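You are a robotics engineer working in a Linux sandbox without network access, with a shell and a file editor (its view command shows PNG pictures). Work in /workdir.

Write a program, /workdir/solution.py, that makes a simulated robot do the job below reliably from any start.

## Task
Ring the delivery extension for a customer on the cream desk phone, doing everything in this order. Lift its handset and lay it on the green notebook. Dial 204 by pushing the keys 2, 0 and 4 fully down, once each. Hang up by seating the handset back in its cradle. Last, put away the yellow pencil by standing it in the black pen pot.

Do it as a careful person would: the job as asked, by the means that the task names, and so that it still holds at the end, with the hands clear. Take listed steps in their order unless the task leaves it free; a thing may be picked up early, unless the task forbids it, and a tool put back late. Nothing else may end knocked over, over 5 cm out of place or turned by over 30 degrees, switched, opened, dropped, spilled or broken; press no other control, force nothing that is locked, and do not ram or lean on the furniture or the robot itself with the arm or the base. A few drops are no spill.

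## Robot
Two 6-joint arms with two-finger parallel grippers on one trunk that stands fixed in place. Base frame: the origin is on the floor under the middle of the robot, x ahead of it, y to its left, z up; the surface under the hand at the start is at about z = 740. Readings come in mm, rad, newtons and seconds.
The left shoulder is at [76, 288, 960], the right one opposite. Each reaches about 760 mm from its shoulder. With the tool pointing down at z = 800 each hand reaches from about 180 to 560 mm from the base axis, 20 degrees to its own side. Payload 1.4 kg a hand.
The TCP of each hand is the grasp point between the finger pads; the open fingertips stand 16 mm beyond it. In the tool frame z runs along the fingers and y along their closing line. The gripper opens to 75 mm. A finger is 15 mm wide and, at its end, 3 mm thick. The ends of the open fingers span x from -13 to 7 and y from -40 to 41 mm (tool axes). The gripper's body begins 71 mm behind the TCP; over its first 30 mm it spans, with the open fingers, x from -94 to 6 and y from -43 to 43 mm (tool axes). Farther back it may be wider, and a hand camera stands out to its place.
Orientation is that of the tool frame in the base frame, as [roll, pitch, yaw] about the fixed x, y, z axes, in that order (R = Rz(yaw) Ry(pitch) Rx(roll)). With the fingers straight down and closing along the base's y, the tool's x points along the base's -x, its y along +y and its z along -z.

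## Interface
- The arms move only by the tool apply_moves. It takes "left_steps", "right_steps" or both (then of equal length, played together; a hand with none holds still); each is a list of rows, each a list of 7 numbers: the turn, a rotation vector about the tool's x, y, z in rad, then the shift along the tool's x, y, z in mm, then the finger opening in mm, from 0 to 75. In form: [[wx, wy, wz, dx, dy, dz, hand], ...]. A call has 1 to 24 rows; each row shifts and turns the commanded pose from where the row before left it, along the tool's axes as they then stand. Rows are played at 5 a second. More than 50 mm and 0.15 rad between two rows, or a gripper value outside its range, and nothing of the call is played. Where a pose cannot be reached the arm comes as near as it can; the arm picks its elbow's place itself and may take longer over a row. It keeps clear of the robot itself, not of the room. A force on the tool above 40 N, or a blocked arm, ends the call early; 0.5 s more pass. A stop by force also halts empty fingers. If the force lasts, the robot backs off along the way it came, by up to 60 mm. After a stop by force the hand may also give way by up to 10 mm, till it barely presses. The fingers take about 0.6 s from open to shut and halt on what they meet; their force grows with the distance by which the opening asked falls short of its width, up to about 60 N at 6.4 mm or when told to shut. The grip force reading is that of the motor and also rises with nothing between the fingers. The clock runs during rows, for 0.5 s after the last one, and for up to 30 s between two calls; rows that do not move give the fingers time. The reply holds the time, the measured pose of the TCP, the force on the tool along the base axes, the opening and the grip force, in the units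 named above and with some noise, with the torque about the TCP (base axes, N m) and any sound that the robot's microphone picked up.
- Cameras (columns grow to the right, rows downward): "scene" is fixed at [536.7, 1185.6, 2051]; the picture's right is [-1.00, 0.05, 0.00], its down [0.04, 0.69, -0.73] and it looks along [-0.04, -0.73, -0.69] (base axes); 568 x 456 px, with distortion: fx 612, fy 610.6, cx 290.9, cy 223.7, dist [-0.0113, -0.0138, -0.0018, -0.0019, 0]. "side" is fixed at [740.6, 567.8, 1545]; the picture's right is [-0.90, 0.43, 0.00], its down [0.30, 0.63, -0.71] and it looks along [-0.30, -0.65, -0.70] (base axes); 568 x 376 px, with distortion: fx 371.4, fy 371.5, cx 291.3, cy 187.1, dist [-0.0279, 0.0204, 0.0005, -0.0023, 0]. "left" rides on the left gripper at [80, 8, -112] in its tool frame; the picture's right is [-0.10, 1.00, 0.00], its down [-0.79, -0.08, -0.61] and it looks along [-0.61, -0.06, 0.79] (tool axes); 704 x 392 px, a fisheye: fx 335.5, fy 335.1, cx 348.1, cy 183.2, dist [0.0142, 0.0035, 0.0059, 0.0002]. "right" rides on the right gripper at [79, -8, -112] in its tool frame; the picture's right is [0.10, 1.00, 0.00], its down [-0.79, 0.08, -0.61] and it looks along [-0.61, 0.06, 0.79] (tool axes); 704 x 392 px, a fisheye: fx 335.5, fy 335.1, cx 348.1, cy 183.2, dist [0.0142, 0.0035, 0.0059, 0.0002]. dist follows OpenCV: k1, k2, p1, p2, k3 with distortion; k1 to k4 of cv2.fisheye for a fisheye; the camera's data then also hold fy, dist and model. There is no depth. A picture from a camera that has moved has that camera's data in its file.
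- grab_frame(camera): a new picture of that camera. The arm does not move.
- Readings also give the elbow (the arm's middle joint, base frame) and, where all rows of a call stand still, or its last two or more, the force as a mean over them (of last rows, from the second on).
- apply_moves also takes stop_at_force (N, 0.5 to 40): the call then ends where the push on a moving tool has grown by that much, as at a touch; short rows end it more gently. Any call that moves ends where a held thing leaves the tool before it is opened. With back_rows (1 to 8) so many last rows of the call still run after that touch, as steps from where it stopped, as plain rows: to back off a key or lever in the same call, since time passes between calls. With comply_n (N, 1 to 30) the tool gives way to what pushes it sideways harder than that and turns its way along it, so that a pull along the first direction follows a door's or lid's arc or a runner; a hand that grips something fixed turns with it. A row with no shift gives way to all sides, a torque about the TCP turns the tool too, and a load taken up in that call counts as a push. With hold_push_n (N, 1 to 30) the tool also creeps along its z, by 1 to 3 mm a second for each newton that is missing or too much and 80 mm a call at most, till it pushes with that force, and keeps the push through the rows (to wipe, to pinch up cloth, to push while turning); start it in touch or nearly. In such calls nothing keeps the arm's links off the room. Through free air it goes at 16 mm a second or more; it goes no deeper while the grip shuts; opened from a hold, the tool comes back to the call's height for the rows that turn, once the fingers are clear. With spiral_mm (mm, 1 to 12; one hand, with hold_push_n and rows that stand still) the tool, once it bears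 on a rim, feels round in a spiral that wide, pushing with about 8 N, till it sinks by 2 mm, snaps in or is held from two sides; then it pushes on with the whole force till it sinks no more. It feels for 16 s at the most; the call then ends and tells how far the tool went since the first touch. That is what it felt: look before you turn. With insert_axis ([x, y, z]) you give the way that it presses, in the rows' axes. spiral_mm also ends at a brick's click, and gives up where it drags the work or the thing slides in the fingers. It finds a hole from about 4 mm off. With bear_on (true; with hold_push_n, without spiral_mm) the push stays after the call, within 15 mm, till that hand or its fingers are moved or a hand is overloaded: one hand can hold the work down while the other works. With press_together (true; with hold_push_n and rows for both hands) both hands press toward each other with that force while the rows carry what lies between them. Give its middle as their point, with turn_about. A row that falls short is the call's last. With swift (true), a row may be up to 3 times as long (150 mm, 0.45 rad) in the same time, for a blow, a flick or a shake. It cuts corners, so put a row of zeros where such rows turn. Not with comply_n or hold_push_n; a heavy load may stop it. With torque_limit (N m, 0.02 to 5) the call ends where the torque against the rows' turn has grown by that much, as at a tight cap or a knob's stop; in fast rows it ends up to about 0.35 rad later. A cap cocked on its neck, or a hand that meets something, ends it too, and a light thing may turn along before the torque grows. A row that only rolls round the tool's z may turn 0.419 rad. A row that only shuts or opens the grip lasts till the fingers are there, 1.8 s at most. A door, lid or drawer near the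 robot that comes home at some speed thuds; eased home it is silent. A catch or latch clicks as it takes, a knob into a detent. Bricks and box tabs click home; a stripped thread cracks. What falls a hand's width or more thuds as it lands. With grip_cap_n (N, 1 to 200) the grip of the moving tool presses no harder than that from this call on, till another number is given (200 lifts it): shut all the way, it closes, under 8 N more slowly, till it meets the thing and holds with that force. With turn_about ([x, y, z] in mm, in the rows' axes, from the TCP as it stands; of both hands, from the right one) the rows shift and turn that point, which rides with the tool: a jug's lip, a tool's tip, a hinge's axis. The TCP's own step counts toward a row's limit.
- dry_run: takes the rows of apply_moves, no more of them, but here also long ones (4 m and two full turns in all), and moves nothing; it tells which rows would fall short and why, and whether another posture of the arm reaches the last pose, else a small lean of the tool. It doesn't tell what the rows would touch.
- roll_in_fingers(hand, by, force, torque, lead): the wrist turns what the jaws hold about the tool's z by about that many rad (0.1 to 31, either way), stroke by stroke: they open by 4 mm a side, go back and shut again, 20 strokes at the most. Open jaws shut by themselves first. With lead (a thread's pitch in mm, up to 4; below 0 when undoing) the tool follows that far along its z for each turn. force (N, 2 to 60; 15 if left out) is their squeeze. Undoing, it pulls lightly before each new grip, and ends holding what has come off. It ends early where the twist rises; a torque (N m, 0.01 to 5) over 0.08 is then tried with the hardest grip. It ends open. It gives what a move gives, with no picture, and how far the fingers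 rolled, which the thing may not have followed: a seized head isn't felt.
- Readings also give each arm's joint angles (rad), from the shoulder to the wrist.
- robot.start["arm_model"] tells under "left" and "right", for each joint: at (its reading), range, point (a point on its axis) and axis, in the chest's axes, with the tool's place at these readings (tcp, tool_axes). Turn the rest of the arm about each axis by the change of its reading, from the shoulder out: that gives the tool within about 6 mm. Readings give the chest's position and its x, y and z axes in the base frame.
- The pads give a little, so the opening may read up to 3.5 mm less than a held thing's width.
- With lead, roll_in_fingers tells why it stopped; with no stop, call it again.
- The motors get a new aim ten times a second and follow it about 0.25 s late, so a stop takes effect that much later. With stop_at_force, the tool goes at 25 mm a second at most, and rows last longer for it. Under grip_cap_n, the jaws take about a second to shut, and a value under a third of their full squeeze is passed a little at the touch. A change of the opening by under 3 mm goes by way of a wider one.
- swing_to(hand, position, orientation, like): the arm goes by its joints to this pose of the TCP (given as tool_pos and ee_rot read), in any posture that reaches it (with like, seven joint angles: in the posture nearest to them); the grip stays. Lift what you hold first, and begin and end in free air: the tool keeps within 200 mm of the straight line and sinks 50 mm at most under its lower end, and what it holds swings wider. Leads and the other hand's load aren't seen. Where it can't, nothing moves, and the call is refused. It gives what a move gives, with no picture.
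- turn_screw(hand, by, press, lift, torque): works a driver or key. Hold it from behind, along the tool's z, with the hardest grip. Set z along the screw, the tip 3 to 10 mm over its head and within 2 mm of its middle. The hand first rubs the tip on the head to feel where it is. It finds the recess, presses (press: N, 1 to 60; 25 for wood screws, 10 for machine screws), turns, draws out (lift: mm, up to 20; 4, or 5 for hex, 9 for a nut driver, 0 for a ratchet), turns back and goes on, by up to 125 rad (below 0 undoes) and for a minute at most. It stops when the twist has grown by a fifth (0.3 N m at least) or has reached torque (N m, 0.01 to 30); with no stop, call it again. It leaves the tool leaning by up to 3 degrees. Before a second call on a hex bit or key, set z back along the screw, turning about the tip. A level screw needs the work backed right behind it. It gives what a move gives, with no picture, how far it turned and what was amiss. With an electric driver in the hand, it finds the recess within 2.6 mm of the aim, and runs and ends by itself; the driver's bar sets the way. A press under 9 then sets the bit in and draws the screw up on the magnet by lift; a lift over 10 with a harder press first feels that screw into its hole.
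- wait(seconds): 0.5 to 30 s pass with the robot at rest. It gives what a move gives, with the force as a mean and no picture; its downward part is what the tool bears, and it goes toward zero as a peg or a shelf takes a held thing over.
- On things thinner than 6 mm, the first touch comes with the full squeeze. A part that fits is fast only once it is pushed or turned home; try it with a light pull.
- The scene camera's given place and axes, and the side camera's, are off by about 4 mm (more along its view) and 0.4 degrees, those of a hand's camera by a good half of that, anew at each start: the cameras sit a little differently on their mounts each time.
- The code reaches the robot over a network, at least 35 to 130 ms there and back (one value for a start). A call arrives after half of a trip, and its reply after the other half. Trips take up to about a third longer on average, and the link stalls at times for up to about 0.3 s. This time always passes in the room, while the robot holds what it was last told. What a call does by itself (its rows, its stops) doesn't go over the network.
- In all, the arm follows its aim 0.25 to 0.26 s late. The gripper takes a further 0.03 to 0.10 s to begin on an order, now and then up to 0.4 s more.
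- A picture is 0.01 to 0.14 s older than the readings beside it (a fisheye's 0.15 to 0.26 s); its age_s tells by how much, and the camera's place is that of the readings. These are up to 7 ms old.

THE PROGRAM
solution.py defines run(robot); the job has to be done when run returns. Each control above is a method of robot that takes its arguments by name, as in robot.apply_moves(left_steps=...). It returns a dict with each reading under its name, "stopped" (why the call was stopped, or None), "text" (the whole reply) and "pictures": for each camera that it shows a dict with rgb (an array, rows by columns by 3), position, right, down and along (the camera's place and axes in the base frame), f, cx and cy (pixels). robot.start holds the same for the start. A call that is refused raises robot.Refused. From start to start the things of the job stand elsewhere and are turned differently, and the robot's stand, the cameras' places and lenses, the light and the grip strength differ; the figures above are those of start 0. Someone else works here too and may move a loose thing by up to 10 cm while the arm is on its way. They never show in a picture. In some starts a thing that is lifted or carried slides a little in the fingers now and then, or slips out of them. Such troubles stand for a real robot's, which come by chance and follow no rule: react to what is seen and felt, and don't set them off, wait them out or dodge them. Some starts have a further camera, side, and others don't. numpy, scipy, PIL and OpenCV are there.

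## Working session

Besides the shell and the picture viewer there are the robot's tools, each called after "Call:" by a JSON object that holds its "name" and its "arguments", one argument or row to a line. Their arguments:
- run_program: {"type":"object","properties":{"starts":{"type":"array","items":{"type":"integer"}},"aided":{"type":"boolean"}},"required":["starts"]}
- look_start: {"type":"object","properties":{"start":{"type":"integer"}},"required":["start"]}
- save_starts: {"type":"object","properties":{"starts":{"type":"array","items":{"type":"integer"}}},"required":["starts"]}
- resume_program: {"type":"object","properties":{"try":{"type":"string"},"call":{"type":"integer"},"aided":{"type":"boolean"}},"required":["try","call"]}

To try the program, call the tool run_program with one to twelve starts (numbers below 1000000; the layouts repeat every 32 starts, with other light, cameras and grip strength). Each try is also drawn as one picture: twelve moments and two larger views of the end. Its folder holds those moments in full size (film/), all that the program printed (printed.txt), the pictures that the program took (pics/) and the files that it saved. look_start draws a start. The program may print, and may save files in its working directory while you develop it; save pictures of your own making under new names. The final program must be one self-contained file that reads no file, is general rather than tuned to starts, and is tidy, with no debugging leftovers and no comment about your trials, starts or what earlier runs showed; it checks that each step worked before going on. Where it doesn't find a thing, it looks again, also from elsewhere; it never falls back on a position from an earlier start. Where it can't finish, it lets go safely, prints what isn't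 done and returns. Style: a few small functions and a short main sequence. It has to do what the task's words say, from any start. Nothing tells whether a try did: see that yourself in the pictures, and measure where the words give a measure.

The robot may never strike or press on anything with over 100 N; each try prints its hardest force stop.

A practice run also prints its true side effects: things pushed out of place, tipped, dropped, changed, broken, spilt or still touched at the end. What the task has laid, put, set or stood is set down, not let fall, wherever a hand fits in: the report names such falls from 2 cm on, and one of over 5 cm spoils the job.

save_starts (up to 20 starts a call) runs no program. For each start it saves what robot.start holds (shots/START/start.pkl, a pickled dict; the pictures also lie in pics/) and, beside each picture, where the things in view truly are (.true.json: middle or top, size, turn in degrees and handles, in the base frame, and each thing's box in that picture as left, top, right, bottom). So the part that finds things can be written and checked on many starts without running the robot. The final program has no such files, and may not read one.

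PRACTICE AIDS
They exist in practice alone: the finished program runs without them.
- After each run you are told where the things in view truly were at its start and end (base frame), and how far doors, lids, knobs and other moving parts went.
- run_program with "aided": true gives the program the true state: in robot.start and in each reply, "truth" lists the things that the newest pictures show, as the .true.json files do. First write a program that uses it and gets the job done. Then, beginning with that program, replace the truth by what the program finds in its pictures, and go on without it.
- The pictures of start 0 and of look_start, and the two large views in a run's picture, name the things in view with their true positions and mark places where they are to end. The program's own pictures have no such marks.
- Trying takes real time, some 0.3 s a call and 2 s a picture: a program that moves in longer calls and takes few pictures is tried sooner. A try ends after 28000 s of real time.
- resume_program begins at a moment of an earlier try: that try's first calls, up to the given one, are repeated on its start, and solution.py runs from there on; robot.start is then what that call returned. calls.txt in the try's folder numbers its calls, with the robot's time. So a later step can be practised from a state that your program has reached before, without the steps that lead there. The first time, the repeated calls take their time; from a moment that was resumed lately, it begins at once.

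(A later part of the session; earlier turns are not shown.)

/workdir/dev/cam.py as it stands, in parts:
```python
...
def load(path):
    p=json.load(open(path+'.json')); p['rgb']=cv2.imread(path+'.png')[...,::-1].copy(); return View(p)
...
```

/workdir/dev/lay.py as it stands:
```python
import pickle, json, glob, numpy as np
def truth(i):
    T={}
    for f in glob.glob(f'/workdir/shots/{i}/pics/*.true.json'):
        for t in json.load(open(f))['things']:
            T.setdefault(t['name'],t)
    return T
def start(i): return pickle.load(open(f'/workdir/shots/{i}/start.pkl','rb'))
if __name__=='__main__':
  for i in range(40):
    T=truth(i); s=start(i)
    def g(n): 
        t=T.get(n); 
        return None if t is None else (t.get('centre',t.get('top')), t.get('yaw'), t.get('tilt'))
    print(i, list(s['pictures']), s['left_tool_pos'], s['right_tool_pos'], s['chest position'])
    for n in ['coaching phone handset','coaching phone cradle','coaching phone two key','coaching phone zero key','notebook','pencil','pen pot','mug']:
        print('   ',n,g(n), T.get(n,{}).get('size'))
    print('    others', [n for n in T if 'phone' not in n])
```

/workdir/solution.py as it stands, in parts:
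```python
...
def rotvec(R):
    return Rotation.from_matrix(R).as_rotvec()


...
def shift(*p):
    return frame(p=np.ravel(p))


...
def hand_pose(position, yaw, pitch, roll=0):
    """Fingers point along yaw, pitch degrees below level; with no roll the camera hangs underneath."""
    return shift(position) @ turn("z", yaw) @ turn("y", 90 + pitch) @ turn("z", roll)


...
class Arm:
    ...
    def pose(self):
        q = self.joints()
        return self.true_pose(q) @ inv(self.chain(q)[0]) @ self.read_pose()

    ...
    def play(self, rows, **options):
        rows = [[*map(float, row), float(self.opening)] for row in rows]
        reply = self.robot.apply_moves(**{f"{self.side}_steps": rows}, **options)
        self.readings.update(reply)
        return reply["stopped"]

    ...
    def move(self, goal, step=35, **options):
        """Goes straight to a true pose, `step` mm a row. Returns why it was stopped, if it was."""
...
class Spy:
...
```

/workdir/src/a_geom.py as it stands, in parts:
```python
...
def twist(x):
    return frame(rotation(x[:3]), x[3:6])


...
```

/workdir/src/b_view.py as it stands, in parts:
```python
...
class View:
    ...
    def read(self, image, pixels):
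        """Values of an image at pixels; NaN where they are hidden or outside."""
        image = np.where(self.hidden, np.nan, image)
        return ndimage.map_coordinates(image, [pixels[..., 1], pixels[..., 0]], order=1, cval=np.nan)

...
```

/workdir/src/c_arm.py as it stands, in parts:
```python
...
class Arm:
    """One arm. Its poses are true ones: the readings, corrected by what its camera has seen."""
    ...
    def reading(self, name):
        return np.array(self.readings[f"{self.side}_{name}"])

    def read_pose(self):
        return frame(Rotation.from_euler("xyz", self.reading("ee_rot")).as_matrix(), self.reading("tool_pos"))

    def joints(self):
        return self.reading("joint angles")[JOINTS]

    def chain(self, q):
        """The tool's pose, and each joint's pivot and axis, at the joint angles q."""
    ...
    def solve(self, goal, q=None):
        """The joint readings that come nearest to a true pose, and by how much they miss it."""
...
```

View /workdir/dev/g.png

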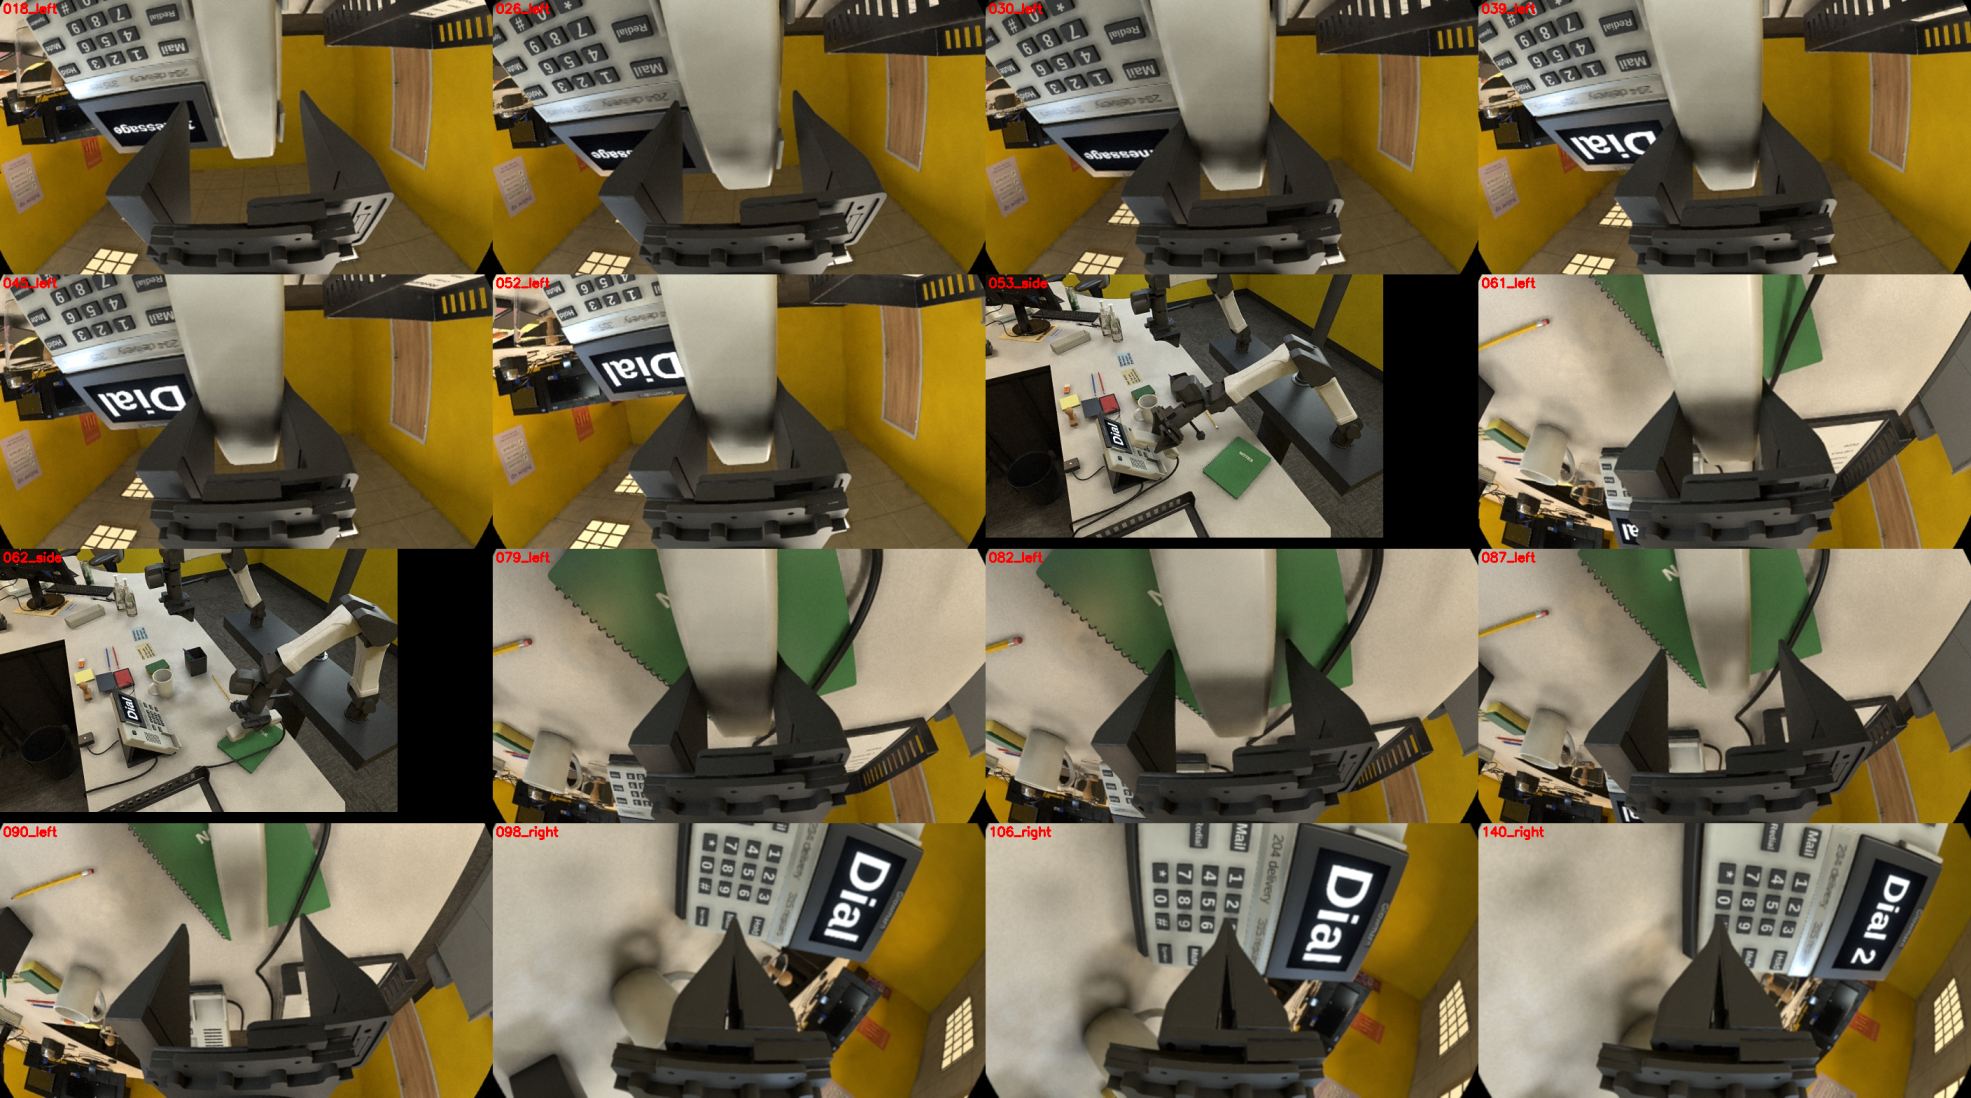

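```bash
cd /workdir/dev; cat > load.py <<'E'
import pickle,sys
exec(''.join(open(f'/workdir/src/{n}.py').read() for n in ['0_head','a_geom','b_view','c_arm','d_phone','dbg']))
from lay import start, truth
class Rb:
    def __init__(s,i): s.start=start(i) if isinstance(i,int) else i
def log(run): return pickle.load(open(f'/workdir/runs/{run}/log.pkl','rb'))
E
cat > fr.py <<'E'
exec(open('load.py').read())
rb=Rb(0); Lg=log('005_start0')
for side in ['left','right']:
    rd=dict(rb.start); A=Arm(rb,side,rd); cmd=A.read_pose(); qp=A.joints(); n=0; E=[];TT=[]
    for name,k,out in Lg:
        if name!='apply_moves' or side+'_steps' not in k: continue
        if out['stopped']: break
        for r in k[side+'_steps']: cmd=cmd@twist(np.array(r[:6]))
        rd.update(out); q=A.joints(); qc,m=A.solve(cmd); n+=1
        T,P,ax=A.chain(q); Jm=np.vstack([np.cross(ax,T[:3,3]-P).T/1000,ax.T])
        tau=Jm.T@np.r_[A.reading('wrist_force'),A.reading('torque')]
        if side=='right' and 5<n<40 or side=='left' and 12<n<30: print(side[0],n,'dq',((q-qp)*1000).round().astype(int),'err',((qc-q)*1000).round().astype(int),'tau',tau.round(2).tolist())
        qp=q; E.append(qc-q); TT.append(tau)
    E=np.array(E);TT=np.array(TT)
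    print([np.polyfit(E[:,i],TT[:,i],1).round(2).tolist() for i in range(6)])
E
python3 fr.py
```

```text
l 13 dq [-1  0 -2  7 -5 -5] err [-5  6  3  4 -7 -1] tau [0.32, -0.25, 0.27, 0.23, 0.03, 0.01]
l 14 dq [ 0 -2  2  3  0  2] err [-5  5  8  0 -5  1] tau [0.11, -0.02, -0.09, -0.08, -0.01, 0.01]
l 15 dq [-2  0  5 -5  0  0] err [-3  5  3  5 -5  1] tau [0.59, -0.13, -0.03, 0.02, -0.09, 0.03]
l 16 dq [  2 -17  30 -17   0   1] err [  1 -19  11  24   2   7] tau [0.88, 0.03, -2.17, -1.49, -0.64, 0.16]
l 17 dq [  3 -14   7  21   5   7] err [  2 -26  10  24   2   3] tau [0.18, -0.14, -1.56, -1.11, -0.36, 0.05]
l 18 dq [ 0 -3  0  5  0 -3] err [  4 -31  12  16   4   2] tau [0.15, 0.58, -1.0, -0.87, -0.37, 0.11]
l 19 dq [ 0 -4  0  7  0  2] err [  4 -31  13   1   4  -1] tau [-0.51, 1.13, -0.37, -0.53, -0.12, 0.12]
l 20 dq [  0  -5  12 -11   0   0] err [  4 -28   5  -7   5  -3] tau [0.4, 0.98, -1.02, -0.88, -0.46, 0.16]
l 21 dq [ 0  2 -4  0  0  0] err [  5 -27   0 -12   7  -5] tau [-0.51, 2.03, 1.43, 0.61, 0.04, -0.02]
l 22 dq [ 12 -72  91 -10  11   0] err [  5 -33   2 -27   9  -1] tau [-0.09, 1.29, -0.83, -0.75, -0.38, 0.09]
l 23 dq [ 0 -5  2 -4  0  1] err [  4 -36   3 -33   7   1] tau [0.19, 1.35, 1.22, 0.58, -0.08, -0.03]
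l 24 dq [ 0 -4  2 -5  0  4] err [  4 -34   1 -35   9  -1] tau [-0.01, 1.34, -0.42, -0.46, -0.31, 0.02]
l 25 dq [  27 -157  171  -22   26    7] err [  3 -27  -2 -30   8   2] tau [0.08, 1.31, -1.27, -0.99, -0.48, 0.1]
l 26 dq [ 0  2 -2  1  0  0] err [  2 -21  -7 -22   6   5] tau [-0.35, 0.87, -0.05, -0.15, -0.11, -0.01]
l 27 dq [0 0 0 4 0 2] err [  1 -15 -13 -18   3   6] tau [-0.04, 0.82, -0.22, -0.23, -0.2, -0.03]
l 28 dq [ 0  2 -2  2  0  0] err [  0 -10 -17 -15   1   8] tau [-0.18, 1.76, 1.65, 0.79, -0.01, -0.07]
l 29 dq [ -77 -381  503  705 -305  152] err [ -2 -22   2   2  -8   0] tau [0.31, 1.21, 1.53, 0.58, -0.1, -0.07]
[[-24.2, 0.05], [-33.81, 0.02], [-72.72, 0.25], [-5.87, 0.01], [-8.83, -0.06], [0.09, 0.0]]
r 6 dq [ -9   0   0  -2 -12   0] err [-3 12 -2 -4 -3  4] tau [0.34, -1.1, -0.29, -0.05, -0.0, -0.0]
r 7 dq [2 0 0 0 2 5] err [-4 12  3 -3 -1  2] tau [0.01, -0.25, 0.43, 0.27, 0.05, -0.07]
r 8 dq [-2  0  0  0  0 -2] err [-1 11  8 -2  0  1] tau [0.57, -0.85, -0.61, -0.28, -0.13, 0.07]
r 9 dq [2 0 7 2 0 4] err [-2  9  5 -3  3 -3] tau [-0.05, -0.98, -0.73, -0.37, 0.0, 0.06]
r 10 dq [-16  79 -70 -11  -7 -16] err [ -3  13 -21  14   1  -1] tau [-0.12, 0.12, 1.8, 1.0, 0.17, -0.11]
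r 11 dq [ -2   3 -36  16  -2   0] err [-3 15 -9 13 -1  0] tau [0.27, -0.09, 1.14, 0.61, 0.05, -0.04]
r 12 dq [ 0  4  0  5 -2  0] err [-2 13  0  7  0  1] tau [-0.25, -0.18, 0.17, 0.11, 0.11, -0.01]
r 13 dq [ 0  2 10 -1  0  0] err [-2  8  1  2  1  2] tau [0.31, -1.41, -1.02, -0.47, -0.04, 0.03]
r 14 dq [-2 -2  0  0 -1  0] err [-1  7  3 -1  1  1] tau [0.2, -0.46, -0.05, -0.01, 0.01, 0.01]
r 15 dq [  0  15 -16  -4   3   0] err [-5 12 -9  3 -3 -2] tau [-0.05, 0.48, 1.91, 1.04, 0.13, -0.18]
r 16 dq [ -5   6 -14   0  -2   0] err [-4 12 -6  6 -5 -5] tau [-0.49, -0.02, 2.15, 1.17, 0.34, -0.16]
r 17 dq [-2  0  0  2 -8 -5] err [-2 12 -5  6 -1 -4] tau [0.18, -0.47, 0.6, 0.35, 0.02, 0.05]
r 18 dq [ 2  0 -1  0  1  0] err [-1 12 -1  6  3 -3] tau [0.16, -0.36, 0.01, 0.0, 0.01, 0.0]
r 19 dq [0 0 0 5 0 0] err [ 1 12  3  0  7 -2] tau [0.1, -0.01, 0.41, 0.21, -0.02, -0.01]
r 20 dq [0 5 0 0 0 0] err [-1 15 -7  2  6 -3] tau [-0.01, -0.44, 0.75, 0.44, 0.08, -0.08]
r 21 dq [ -2   9 -13   4   0  -2] err [ 0 14 -4 -1  5 -2] tau [-0.68, -0.8, 0.71, 0.43, 0.3, -0.01]
r 22 dq [ 0  8 -8  1  0  0] err [-2 14 -6  0  4 -3] tau [0.32, -0.39, 0.89, 0.51, -0.01, -0.04]
r 23 dq [  0   7 -12   4   0   0] err [-3 14 -4 -2  3 -4] tau [0.18, -0.41, 1.14, 0.63, 0.1, -0.03]
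r 24 dq [-1  4 -6  3 -1 -3] err [-3 18 -8 -3  2 -2] tau [0.55, -0.21, 1.09, 0.61, -0.01, -0.0]
r 25 dq [ 0  2 -5  7  0  0] err [ -5  24 -14  -7   1  -3] tau [0.13, 0.09, 1.65, 0.94, 0.13, -0.07]
r 26 dq [  0   3 -10  14   1   0] err [ -6  29 -14 -19  -1  -3] tau [0.26, -1.14, 1.49, 1.01, 0.1, -0.12]
r 27 dq [  0   4 -11  12   0  -2] err [ -8  33 -14 -29  -2  -2] tau [-0.03, -2.03, 0.9, 0.76, 0.21, -0.1]
r 28 dq [  0   3 -14  20  -1   0] err [ -9  38 -11 -46  -2  -3] tau [0.21, -2.35, 1.08, 0.96, 0.2, -0.13]
r 29 dq [0 0 0 0 0 0] err [-10  46 -22 -44  -3  -4] tau [0.74, -2.76, 1.07, 1.01, 0.08, -0.12]
r 30 dq [  0   7 -16  15   0  -4] err [-12  48 -17 -56  -4  -1] tau [0.93, -2.15, 1.51, 1.28, 0.06, -0.21]
r 31 dq [   7  -77  187 -143    5   20] err [  4 -16   5 -15   8   4] tau [-0.67, 0.36, -1.84, -0.92, -0.01, 0.09]
r 32 dq [  54  -78  222 -134   40   36] err [  7 -21  19 -20  13   6] tau [-0.0, 1.4, -1.02, -0.34, -0.25, -0.06]
r 33 dq [  3  -7  23 -14   3   4] err [  9 -21  15 -14  15   4] tau [0.17, 0.64, -0.53, -0.17, -0.17, -0.02]
r 34 dq [ -5  40 -81   0  -1  -6] err [-1 16  4 -4 -3 -5] tau [0.16, -0.62, 1.04, 0.42, 0.11, -0.04]
r 35 dq [ -9  42  -3   5 -21 -12] err [ -1  13 -10   5   2  -2] tau [0.33, -0.35, 0.36, 0.17, -0.01, -0.01]
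r 36 dq [ -1  -2 -11   9   7   0] err [ -2  12 -10   2  -1   0] tau [0.06, 0.25, 1.08, 0.47, 0.03, -0.04]
r 37 dq [ 1  0  0 -2  0  0] err [ -1  10 -11   4  -2   3] tau [0.53, -0.57, 0.07, 0.01, -0.1, 0.01]
r 38 dq [ 0  0  0  0 -2  4] err [ -1   9 -10   1  -3   1] tau [-0.64, -0.44, 0.04, 0.01, 0.23, -0.01]
r 39 dq [ -8  11 -14  -2  -9  -2] err [ -3  18 -17  -1   2  -3] tau [-0.23, -0.81, 0.03, 0.01, 0.18, 0.02]
[[-31.02, 0.07], [-47.25, 0.19], [-72.15, 0.15], [-3.46, 0.37], [-13.54, 0.06], [3.16, -0.03]]
```

```bash
cd /workdir; cat > dev/ex4.py <<'E'
def run(robot):
  robot=Spy(robot)
  try:
    rd=dict(robot.start); L,R=Arm(robot,'left',rd),Arm(robot,'right',rd)
    out=[]
    for A in (L,R):
      s=1 if A is L else -1
      A.move(shift(0,0,1030-A.pose()[2,3])@A.pose())
      for goal in [hand_pose([640,s*150,1040],0,20),hand_pose([380,s*250,930],0,75)]:
        A.move(goal); rec=[]; c=np.zeros(6)
        for sg in [1]*6+[-1]*12+[1]*12:
            q=A.joints(); dq=sg*0.006*np.array([1,1,-1,1,1,1]); d=inv(A.chain(q)[0])@A.chain(q+dq)[0]
            A.play([np.r_[rotvec(d[:3,:3]),d[:3,3]]]); c=c+dq
            q=A.joints(); T,P,ax=A.chain(q); Jm=np.vstack([np.cross(ax,T[:3,3]-P).T/1000,ax.T])
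            rec.append(np.r_[c,q,Jm.T@np.r_[A.reading('wrist_force'),A.reading('torque')]])
        out.append(np.array(rec))
    pickle.dump(out,open('fr.pkl','wb'))
  finally: pass
E
cat src/{0_head,a_geom,b_view,c_arm,d_phone,dbg}.py dev/ex4.py > solution.py
```

```text
(no output)
```

Call:
{"name": "run_program", "arguments": {
  "starts": [1,2,4]
}}

```text
start 1: the program ran to its end; ended at 104 s after 126 calls; force stops 0; side effects: none; picture: runs/006_start1/film.png
truly, at the start (base frame, mm): coaching phone handset middle [681.0, 39.0, 856.0], turned -90.0 degrees; notebook middle [388.0, 127.0, 746.0], turned -70.0 degrees; coaching phone two key middle [676.0, -64.0, 823.0], slid to 0.0 (shut 0.0, open 2.0); coaching phone zero key middle [641.0, -64.0, 780.0], slid to 0.0 (shut 0.0, open 2.0); coaching phone four key middle [665.0, -43.0, 809.0], slid to 0.0 (shut 0.0, open 2.0); coaching phone cradle top [696.0, 39.0, 844.0], turned -90.0 degrees; pencil middle [350.0, -141.0, 743.0], turned 180.0 degrees; pen pot middle [423.0, -236.0, 787.0], turned -25.0 degrees; ballpoint middle [421.0, -211.0, 805.0], turned 65.0 degrees; ballpoint middle [402.0, -251.0, 805.0], turned 65.0 degrees; mug middle [590.0, -220.0, 787.0], turned 20.0 degrees; sponge middle [560.0, -360.0, 756.0]; coaching phone speaker key middle [641.0, -119.0, 780.0], slid to 0.0 (shut 0.0, open 2.0); coaching phone mute key middle [658.0, -119.0, 801.0], slid to 0.0 (shut 0.0, open 2.0); coaching phone hash key middle [641.0, -85.0, 780.0], slid to 0.0 (shut 0.0, open 2.0); coaching phone nine key middle [653.0, -85.0, 795.0], slid to 0.0 (shut 0.0, open 2.0)
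truly, at the end (base frame, mm): coaching phone handset middle [681.0, 39.0, 856.0], turned -90.0 degrees; notebook middle [388.0, 127.0, 746.0], turned -70.0 degrees; coaching phone two key middle [676.0, -64.0, 823.0], slid to 0.0 (shut 0.0, open 2.0); coaching phone zero key middle [641.0, -64.0, 780.0], slid to 0.0 (shut 0.0, open 2.0); coaching phone four key middle [665.0, -43.0, 809.0], slid to 0.0 (shut 0.0, open 2.0); coaching phone cradle top [696.0, 39.0, 844.0], turned -90.0 degrees; pencil middle [350.0, -141.0, 743.0], turned 180.0 degrees; pen pot middle [423.0, -236.0, 787.0], turned -25.0 degrees; ballpoint middle [402.0, -251.0, 805.0], turned 65.0 degrees; ballpoint middle [421.0, -211.0, 805.0], turned 65.0 degrees; mug middle [590.0, -220.0, 787.0], turned 20.0 degrees; sponge middle [560.0, -360.0, 756.0]; coaching phone speaker key middle [641.0, -119.0, 780.0], slid to 0.0 (shut 0.0, open 2.0); coaching phone mute key middle [658.0, -119.0, 801.0], slid to 0.0 (shut 0.0, open 2.0); coaching phone hash key middle [641.0, -85.0, 780.0], slid to 0.0 (shut 0.0, open 2.0); coaching phone hold key middle [676.0, -119.0, 823.0], slid to 0.0 (shut 0.0, open 2.0)
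truly, parts that move: coaching phone two key slides from 0 (shut) to 2 (open) mm: 0 at the start, 0 to 0 on the way, 0 at the end; coaching phone zero key slides from 0 (shut) to 2 (open) mm: 0 at the start, 0 to 0 on the way, 0 at the end; coaching phone four key slides from 0 (shut) to 2 (open) mm: 0 at the start, 0 to 0 on the way, 0 at the end; coaching phone speaker key slides from 0 (shut) to 2 (open) mm: 0 at the start, 0 to 0 on the way, 0 at the end; coaching phone mute key slides from 0 (shut) to 2 (open) mm: 0 at the start, 0 to 0 on the way, 0 at the end; coaching phone hash key slides from 0 (shut) to 2 (open) mm: 0 at the start, 0 to 0 on the way, 0 at the end; coaching phone nine key slides from 0 (shut) to 2 (open) mm: 0 at the start, 0 to 0 on the way, 0 at the end; coaching phone mail key slides from 0 (shut) to 2 (open) mm: 0 at the start, 0 to 0 on the way, 0 at the end

start 2: the program ran to its end; ended at 117 s after 126 calls; force stops 0; side effects: none; picture: runs/006_start2/film.png
truly, at the start (base frame, mm): coaching phone handset middle [731.0, 39.0, 856.0], turned -90.0 degrees; notebook middle [435.0, 184.0, 746.0], turned 103.0 degrees; coaching phone two key middle [726.0, -64.0, 823.0], slid to 0.0 (shut 0.0, open 2.0); coaching phone zero key middle [691.0, -64.0, 780.0], slid to 0.0 (shut 0.0, open 2.0); coaching phone four key middle [715.0, -43.0, 809.0], slid to 0.0 (shut 0.0, open 2.0); coaching phone cradle top [746.0, 39.0, 844.0], turned -90.0 degrees; pencil middle [400.0, -141.0, 743.0], turned 180.0 degrees; pen pot middle [488.0, -244.0, 787.0], turned -82.0 degrees; ballpoint middle [464.0, -235.0, 805.0], turned 8.0 degrees; ballpoint middle [508.0, -229.0, 805.0], turned 8.0 degrees
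truly, at the end (base frame, mm): coaching phone handset middle [731.0, 39.0, 856.0], turned -90.0 degrees; notebook middle [435.0, 184.0, 746.0], turned 103.0 degrees; coaching phone two key middle [726.0, -64.0, 823.0], slid to 0.0 (shut 0.0, open 2.0); coaching phone zero key middle [691.0, -64.0, 780.0], slid to 0.0 (shut 0.0, open 2.0); coaching phone four key middle [715.0, -43.0, 809.0], slid to 0.0 (shut 0.0, open 2.0); coaching phone cradle top [746.0, 39.0, 844.0], turned -90.0 degrees; pencil middle [400.0, -141.0, 743.0], turned 180.0 degrees; pen pot middle [488.0, -244.0, 787.0], turned -82.0 degrees; ballpoint middle [464.0, -235.0, 805.0], turned 8.0 degrees; ballpoint middle [508.0, -229.0, 805.0], turned 8.0 degrees; mug middle [640.0, -220.0, 787.0], turned 20.0 degrees; sponge middle [610.0, -360.0, 756.0]; coaching phone speaker key middle [691.0, -119.0, 780.0], slid to 0.0 (shut 0.0, open 2.0); coaching phone mute key middle [708.0, -119.0, 801.0], slid to 0.0 (shut 0.0, open 2.0); coaching phone hash key middle [691.0, -85.0, 780.0], slid to 0.0 (shut 0.0, open 2.0); coaching phone nine key middle [703.0, -85.0, 795.0], slid to 0.0 (shut 0.0, open 2.0)
truly, parts that move: coaching phone two key slides from 0 (shut) to 2 (open) mm: 0 at the start, 0 to 0 on the way, 0 at the end; coaching phone zero key slides from 0 (shut) to 2 (open) mm: 0 at the start, 0 to 0 on the way, 0 at the end; coaching phone four key slides from 0 (shut) to 2 (open) mm: 0 at the start, 0 to 0 on the way, 0 at the end; coaching phone mail key slides from 0 (shut) to 2 (open) mm: 0 at the start, 0 to 0 on the way, 0 at the end; coaching phone redial key slides from 0 (shut) to 2 (open) mm: 0 at the start, 0 to 0 on the way, 0 at the end; coaching phone one key slides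 from 0 (shut) to 2 (open) mm: 0 at the start, 0 to 0 on the way, 0 at the end; coaching phone seven key slides from 0 (shut) to 2 (open) mm: 0 at the start, 0 to 0 on the way, 0 at the end; coaching phone five key slides from 0 (shut) to 2 (open) mm: 0 at the start, 0 to 0 on the way, 0 at the end

start 4: the program ran to its end; ended at 108 s after 126 calls; force stops 0; side effects: none; picture: runs/006_start4/film.png
truly, at the start (base frame, mm): coaching phone handset middle [731.0, -11.0, 856.0], turned -90.0 degrees; notebook middle [376.0, 58.0, 746.0], turned -109.0 degrees; coaching phone two key middle [726.0, -114.0, 823.0], slid to 0.0 (shut 0.0, open 2.0); coaching phone zero key middle [691.0, -114.0, 780.0], slid to 0.0 (shut 0.0, open 2.0); coaching phone four key middle [715.0, -93.0, 809.0], slid to 0.0 (shut 0.0, open 2.0); coaching phone cradle top [746.0, -11.0, 844.0], turned -90.0 degrees; pencil middle [400.0, -191.0, 743.0], turned 180.0 degrees; pen pot middle [480.0, -290.0, 787.0], turned -154.0 degrees; ballpoint middle [481.0, -265.0, 805.0], turned -64.0 degrees; ballpoint middle [500.0, -305.0, 805.0], turned -64.0 degrees
truly, at the end (base frame, mm): coaching phone handset middle [731.0, -11.0, 856.0], turned -90.0 degrees; notebook middle [376.0, 58.0, 746.0], turned -109.0 degrees; coaching phone two key middle [726.0, -114.0, 823.0], slid to 0.0 (shut 0.0, open 2.0); coaching phone zero key middle [691.0, -114.0, 780.0], slid to 0.0 (shut 0.0, open 2.0); coaching phone four key middle [715.0, -93.0, 809.0], slid to 0.0 (shut 0.0, open 2.0); coaching phone cradle top [746.0, -11.0, 844.0], turned -90.0 degrees; pencil middle [400.0, -191.0, 743.0], turned 180.0 degrees; pen pot middle [480.0, -290.0, 787.0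], turned -154.0 degrees; ballpoint middle [481.0, -265.0, 805.0], turned -64.0 degrees; ballpoint middle [500.0, -305.0, 805.0], turned -64.0 degrees; mug middle [640.0, -270.0, 787.0], turned 20.0 degrees; sponge middle [610.0, -410.0, 756.0]; coaching phone speaker key middle [691.0, -169.0, 780.0], slid to 0.0 (shut 0.0, open 2.0); coaching phone mute key middle [708.0, -169.0, 801.0], slid to 0.0 (shut 0.0, open 2.0); coaching phone hash key middle [691.0, -135.0, 780.0], slid to 0.0 (shut 0.0, open 2.0); coaching phone nine key middle [703.0, -135.0, 795.0], slid to 0.0 (shut 0.0, open 2.0)
truly, parts that move: coaching phone two key slides from 0 (shut) to 2 (open) mm: 0 at the start, 0 to 0 on the way, 0 at the end; coaching phone zero key slides from 0 (shut) to 2 (open) mm: 0 at the start, 0 to 0 on the way, 0 at the end; coaching phone four key slides from 0 (shut) to 2 (open) mm: 0 at the start, 0 to 0 on the way, 0 at the end; coaching phone mail key slides from 0 (shut) to 2 (open) mm: 0 at the start, 0 to 0 on the way, 0 at the end; coaching phone redial key slides from 0 (shut) to 2 (open) mm: 0 at the start, 0 to 0 on the way, 0 at the end; coaching phone one key slides from 0 (shut) to 2 (open) mm: 0 at the start, 0 to 0 on the way, 0 at the end; coaching phone seven key slides from 0 (shut) to 2 (open) mm: 0 at the start, 0 to 0 on the way, 0 at the end; coaching phone star key slides from 0 (shut) to 2 (open) mm: 0 at the start, 0 to 0 on the way, 0 at the end
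```

```bash
cd /workdir; python3 - <<'E'
import pickle,glob,numpy as np
np.set_printoptions(precision=1,suppress=True,linewidth=200)
for f in sorted(glob.glob('runs/*/fr.pkl')):
    for k,r in enumerate(pickle.load(open(f,'rb'))):
        s=np.array([1,1,-1,1,1,1]); e=(r[:,:6]-r[:,6:12])*1000*s; t=r[:,12:]*s
        print(f[5:15],k,'band',e[-4:].mean(0)-e[14:18].mean(0),'tau',(t[-4:].mean(0)-t[14:18].mean(0)).round(2).tolist())
        if k==0 and '_start1' in f: print(np.diff(r[:,6:12]*s*1000,axis=0).T.round().astype(int))
E
```

```text
006_start1 0 band [10.2 27.2 20.5 19.8 11.5 13.5] tau [-1.65, 0.04, -2.72, 1.92, 0.7, -0.31]
[[  5  11   3   5   7  -1  -2  -4  -7  -5  -5  -5  -9  -5  -6  -7  -3   2   1   2   5   7   7   7   4   7   5   7   7]
 [  7   4   5   4   7   0   0  -2   0  -4  -1  -6 -12  -2  -5  -7  -7   0   0   0   2   0   7   7   5   5   7   9   4]
 [  5   2   3   4  10   2   0  -4   0 -14   0  -8 -13  -1   0  -7  -6   0  -1   0   7   0   5   7   9   1  13   3   9]
 [  0   0   5   2   7   3   0  -5  -2 -12   0 -12 -11   2  -2  -5  -4  -1   0   0  12   0   3   4   9   1  13   0  10]
 [  5  14  -2  11   3  -2   0  -1  -4 -12  -5  -2 -10  -6  -1 -11  -3   1   4   3   0   6  10   9   1   9   2  10   4]
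 [  1   4   5   9   0   0  -2  -3  -4  -3  -2  -5 -13  -1  -7  -9  -5   0   5   0   5   2   9   8   6  10   0  11   0]]
006_start1 1 band [ 9.2 15.   9.5 10.  13.  10.8] tau [-0.62, 0.95, -3.03, 2.02, 0.28, -0.24]
006_start1 2 band [ 7.8 29.2 20.2 16.5  8.5 11. ] tau [-0.89, 0.59, -2.83, 1.87, 0.53, -0.25]
006_start1 3 band [11.  16.2 15.8 15.  13.  12.2] tau [-0.51, 0.77, -2.67, 1.79, 0.22, -0.16]
006_start2 0 band [10.2 27.5 14.5 17.8 12.  12.2] tau [-0.86, 0.86, -3.39, 2.18, 0.51, -0.24]
006_start2 1 band [11.  20.2 16.5 12.8 17.  14.8] tau [-0.29, 0.81, -2.98, 2.01, 0.1, -0.19]
006_start2 2 band [ 7.8 31.2 23.8 20.  13.2 12.8] tau [-0.68, 0.19, -2.22, 1.52, 0.43, -0.24]
006_start2 3 band [10.8 19.  21.5 19.2 14.  13.8] tau [-0.58, 1.13, -2.87, 1.71, 0.25, -0.19]
006_start4 0 band [ 7.5 28.  12.8  9.2 12.  11.5] tau [-0.73, 0.07, -2.47, 1.73, 0.45, -0.25]
006_start4 1 band [10.2 21.8 17.5 14.2 15.8 13.2] tau [-0.28, 0.78, -2.89, 1.97, 0.13, -0.18]
006_start4 2 band [ 6.5 27.8 16.5 20.2  7.8 11.8] tau [-1.81, 0.4, -3.74, 2.5, 0.87, -0.37]
006_start4 3 band [ 8.2 17.2 12.8 13.2 10.8 14.8] tau [-0.49, 0.59, -2.32, 1.6, 0.23, -0.21]
```

```bash
cd /workdir; ls; ls src dev runs; cat src/0_head.py src/a_geom.py src/b_view.py
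```

```text
dev
pics
runs
shots
solution.py
src
start0
dev:
ba.py
c.png
cal.py
cam.py
crop.py
ex1.py
ex2.py
ex3.py
ex4.py
ex_head.py
fr.py
g.png
g1.png
grid.py
hs.py
kin.py
lay.py
load.py
m_left0.png
m_left1.png
m_right0.png
m_right1.png
m_scene0.png
m_scene1.png
mont.py
p1.py
p2.py
ph.py
reach.py
reach2.py
tab.py
views.pkl
views2.pkl
views3.pkl

runs:
003_start0
004_start0
005_start0
006_start1
006_start2
006_start4

src:
0_head.py
a_geom.py
b_view.py
c_arm.py
d_phone.py
dbg.py
"""Ring extension 204 on the desk phone, hang up, and put the pencil in its pot.

Lengths are in mm and angles in degrees; a pose is a 4 x 4 matrix in the base frame.
"""
from itertools import product

import cv2
import numpy as np
from numpy.linalg import inv, norm
from scipy import ndimage
from scipy.optimize import least_squares
from scipy.spatial.transform import Rotation

DESK = 740.0


# ---------------------------------------------------------------- geometry

def rotation(vector):
    return Rotation.from_rotvec(vector).as_matrix()


def rotvec(R):
    return Rotation.from_matrix(R).as_rotvec()


def frame(R=np.eye(3), p=(0, 0, 0)):
    T = np.eye(4)
    T[:3, :3], T[:3, 3] = R, p
    return T


def shift(*p):
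    return frame(p=np.ravel(p))


def turn(axis, degrees):
    return frame(rotation(np.radians(degrees) * np.eye(3)["xyz".index(axis)]))


def twist(x):
    return frame(rotation(x[:3]), x[3:6])


def apply(T, points):
    return np.asarray(points) @ T[:3, :3].T + T[:3, 3]


def unit(v):
    return v / (norm(v, axis=-1, keepdims=True) + 1e-12)


def gap(A, B):
    """Distance (mm) and angle (degrees) between two poses."""
    return norm(A[:3, 3] - B[:3, 3]), np.degrees(norm(rotvec(A[:3, :3].T @ B[:3, :3])))


def between(A, B, t):
    return frame(A[:3, :3] @ rotation(t * rotvec(A[:3, :3].T @ B[:3, :3])), (1 - t) * A[:3, 3] + t * B[:3, 3])


def heading(v):
    return np.degrees(np.arctan2(v[1], v[0]))


def hand_pose(position, yaw, pitch, roll=0):
    """Fingers point along yaw, pitch degrees below level; with no roll the camera hangs underneath."""
    return shift(position) @ turn("z", yaw) @ turn("y", 90 + pitch) @ turn("z", roll)


# ---------------------------------------------------------------- pictures

def camera_pose(picture):
    axes = np.column_stack([picture["right"], picture["down"], picture["along"]])
    return frame(Rotation.from_matrix(axes).as_matrix(), picture["position"])


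class View:
    """A picture and the place of its camera. What `hidden` masks counts as unseen."""

    def __init__(self, picture, pose=None):
        self.picture = picture
        self.pose = camera_pose(picture) if pose is None else pose
        self.rgb = picture["rgb"].astype(np.float32)
        self.light = np.sqrt(self.rgb.mean(axis=2))
        self.hidden = np.zeros(self.light.shape, np.uint8)

    def project(self, points, T=np.eye(4)):
        """Pixels of points that are given in the frame T."""
        p, d = self.picture, self.picture["dist"]
        x, y, z = np.moveaxis(apply(inv(self.pose) @ T, points), -1, 0)
        if p["model"] == "fisheye":
            r = np.hypot(x, y) + 1e-9
            t = np.arctan2(r, z)
            k = t * (1 + t**2 * (d[0] + t**2 * (d[1] + t**2 * (d[2] + t**2 * d[3])))) / r
            a, b = k * x, k * y
        else:
            x, y = np.clip([x, y] / np.maximum(z, 1), -1.2, 1.2)
            s = x * x + y * y
            k = 1 + s * (d[0] + s * (d[1] + s * d[4]))
            a = k * x + 2 * d[2] * x * y + d[3] * (s + 2 * x * x)
            b = k * y + 2 * d[3] * x * y + d[2] * (s + 2 * y * y)
        return np.stack([p["f"] * a + p["cx"], p["fy"] * b + p["cy"]], axis=-1)

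    def read(self, image, pixels):
        """Values of an image at pixels; NaN where they are hidden or outside."""
        image = np.where(self.hidden, np.nan, image)
        return ndimage.map_coordinates(image, [pixels[..., 1], pixels[..., 0]], order=1, cval=np.nan)

    def hide(self, points, T, margin=5):
        hull = cv2.convexHull(np.int32(self.project(points, T).clip(-3000, 3000)))
        cv2.fillConvexPoly(self.hidden, hull, 1)
        cv2.polylines(self.hidden, [hull], True, 1, 2 * margin)


def find_edges(view, image, T, points, normals, tangents, reach):
    """Seeks a rise of the image along each normal, up to `reach` mm from its point.

    Returns which points have one, its pixel and the direction across it."""
    steps = np.arange(-24, 25) * reach / 14
    profiles = view.read(image, view.project(points[:, None] + normals[:, None] * steps[:, None], T))
    slopes = ndimage.gaussian_filter1d(profiles, 4, axis=1, order=1, truncate=2.4)[:, 10:-10]
    seen = np.isfinite(slopes).all(axis=1)
    slopes = np.nan_to_num(slopes)
    best = slopes[:, 1:-1].argmax(axis=1) + 1
    a, b, c = (slopes[np.arange(len(points)), best + i] for i in (-1, 0, 1))
    found = seen & (b >= np.maximum(a, c)) & (b > 0.2 * np.percentile(b[seen], 75) if seen.any() else False)
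    offsets = (best - 14 + np.clip(0.5 * (a - c) / (a - 2 * b + c - 1e-9), -1, 1)) * reach / 14
    edge = points + normals * offsets[:, None]
    pixels = view.project(edge, T)
    return seen, found, pixels, unit(view.project(edge + tangents, T) - pixels)[:, ::-1] * [1, -1]


def fit_edges(view, image, T, outline, reaches, spread, within=0.8):
    """Moves the pose T until the model's outline lies on the picture's edges.

    `outline` gives points, normals and tangents as seen from an eye in the model's frame; `spread`
    tells how far T may be off (degrees about, then mm along its axes). Returns the pose, the number
    of points that agree with it, and the number in view."""
    scale = np.r_[np.radians(spread[:3]), spread[3:]]
    x = np.zeros(6)
    for reach in reaches:
        pose = T @ twist(x * scale)
        points, normals, tangents = outline(apply(inv(pose), view.pose[:3, 3]))
        seen, found, pixels, across = find_edges(view, image, pose, points, normals, tangents, reach)
        if found.sum() < 8:
            return T, 0, seen.sum()

        def misses(x):
            return np.sum((view.project(points[found], T @ twist(x * scale)) - pixels[found]) * across[found], axis=1)

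        soft = max(0.4, reach / 4)
        x = least_squares(lambda x: np.r_[np.arcsinh(misses(x) / soft), x], x, loss="cauchy", f_scale=2, max_nfev=30).x
    return T @ twist(x * scale), np.sum(abs(misses(x)) < within), seen.sum()
```

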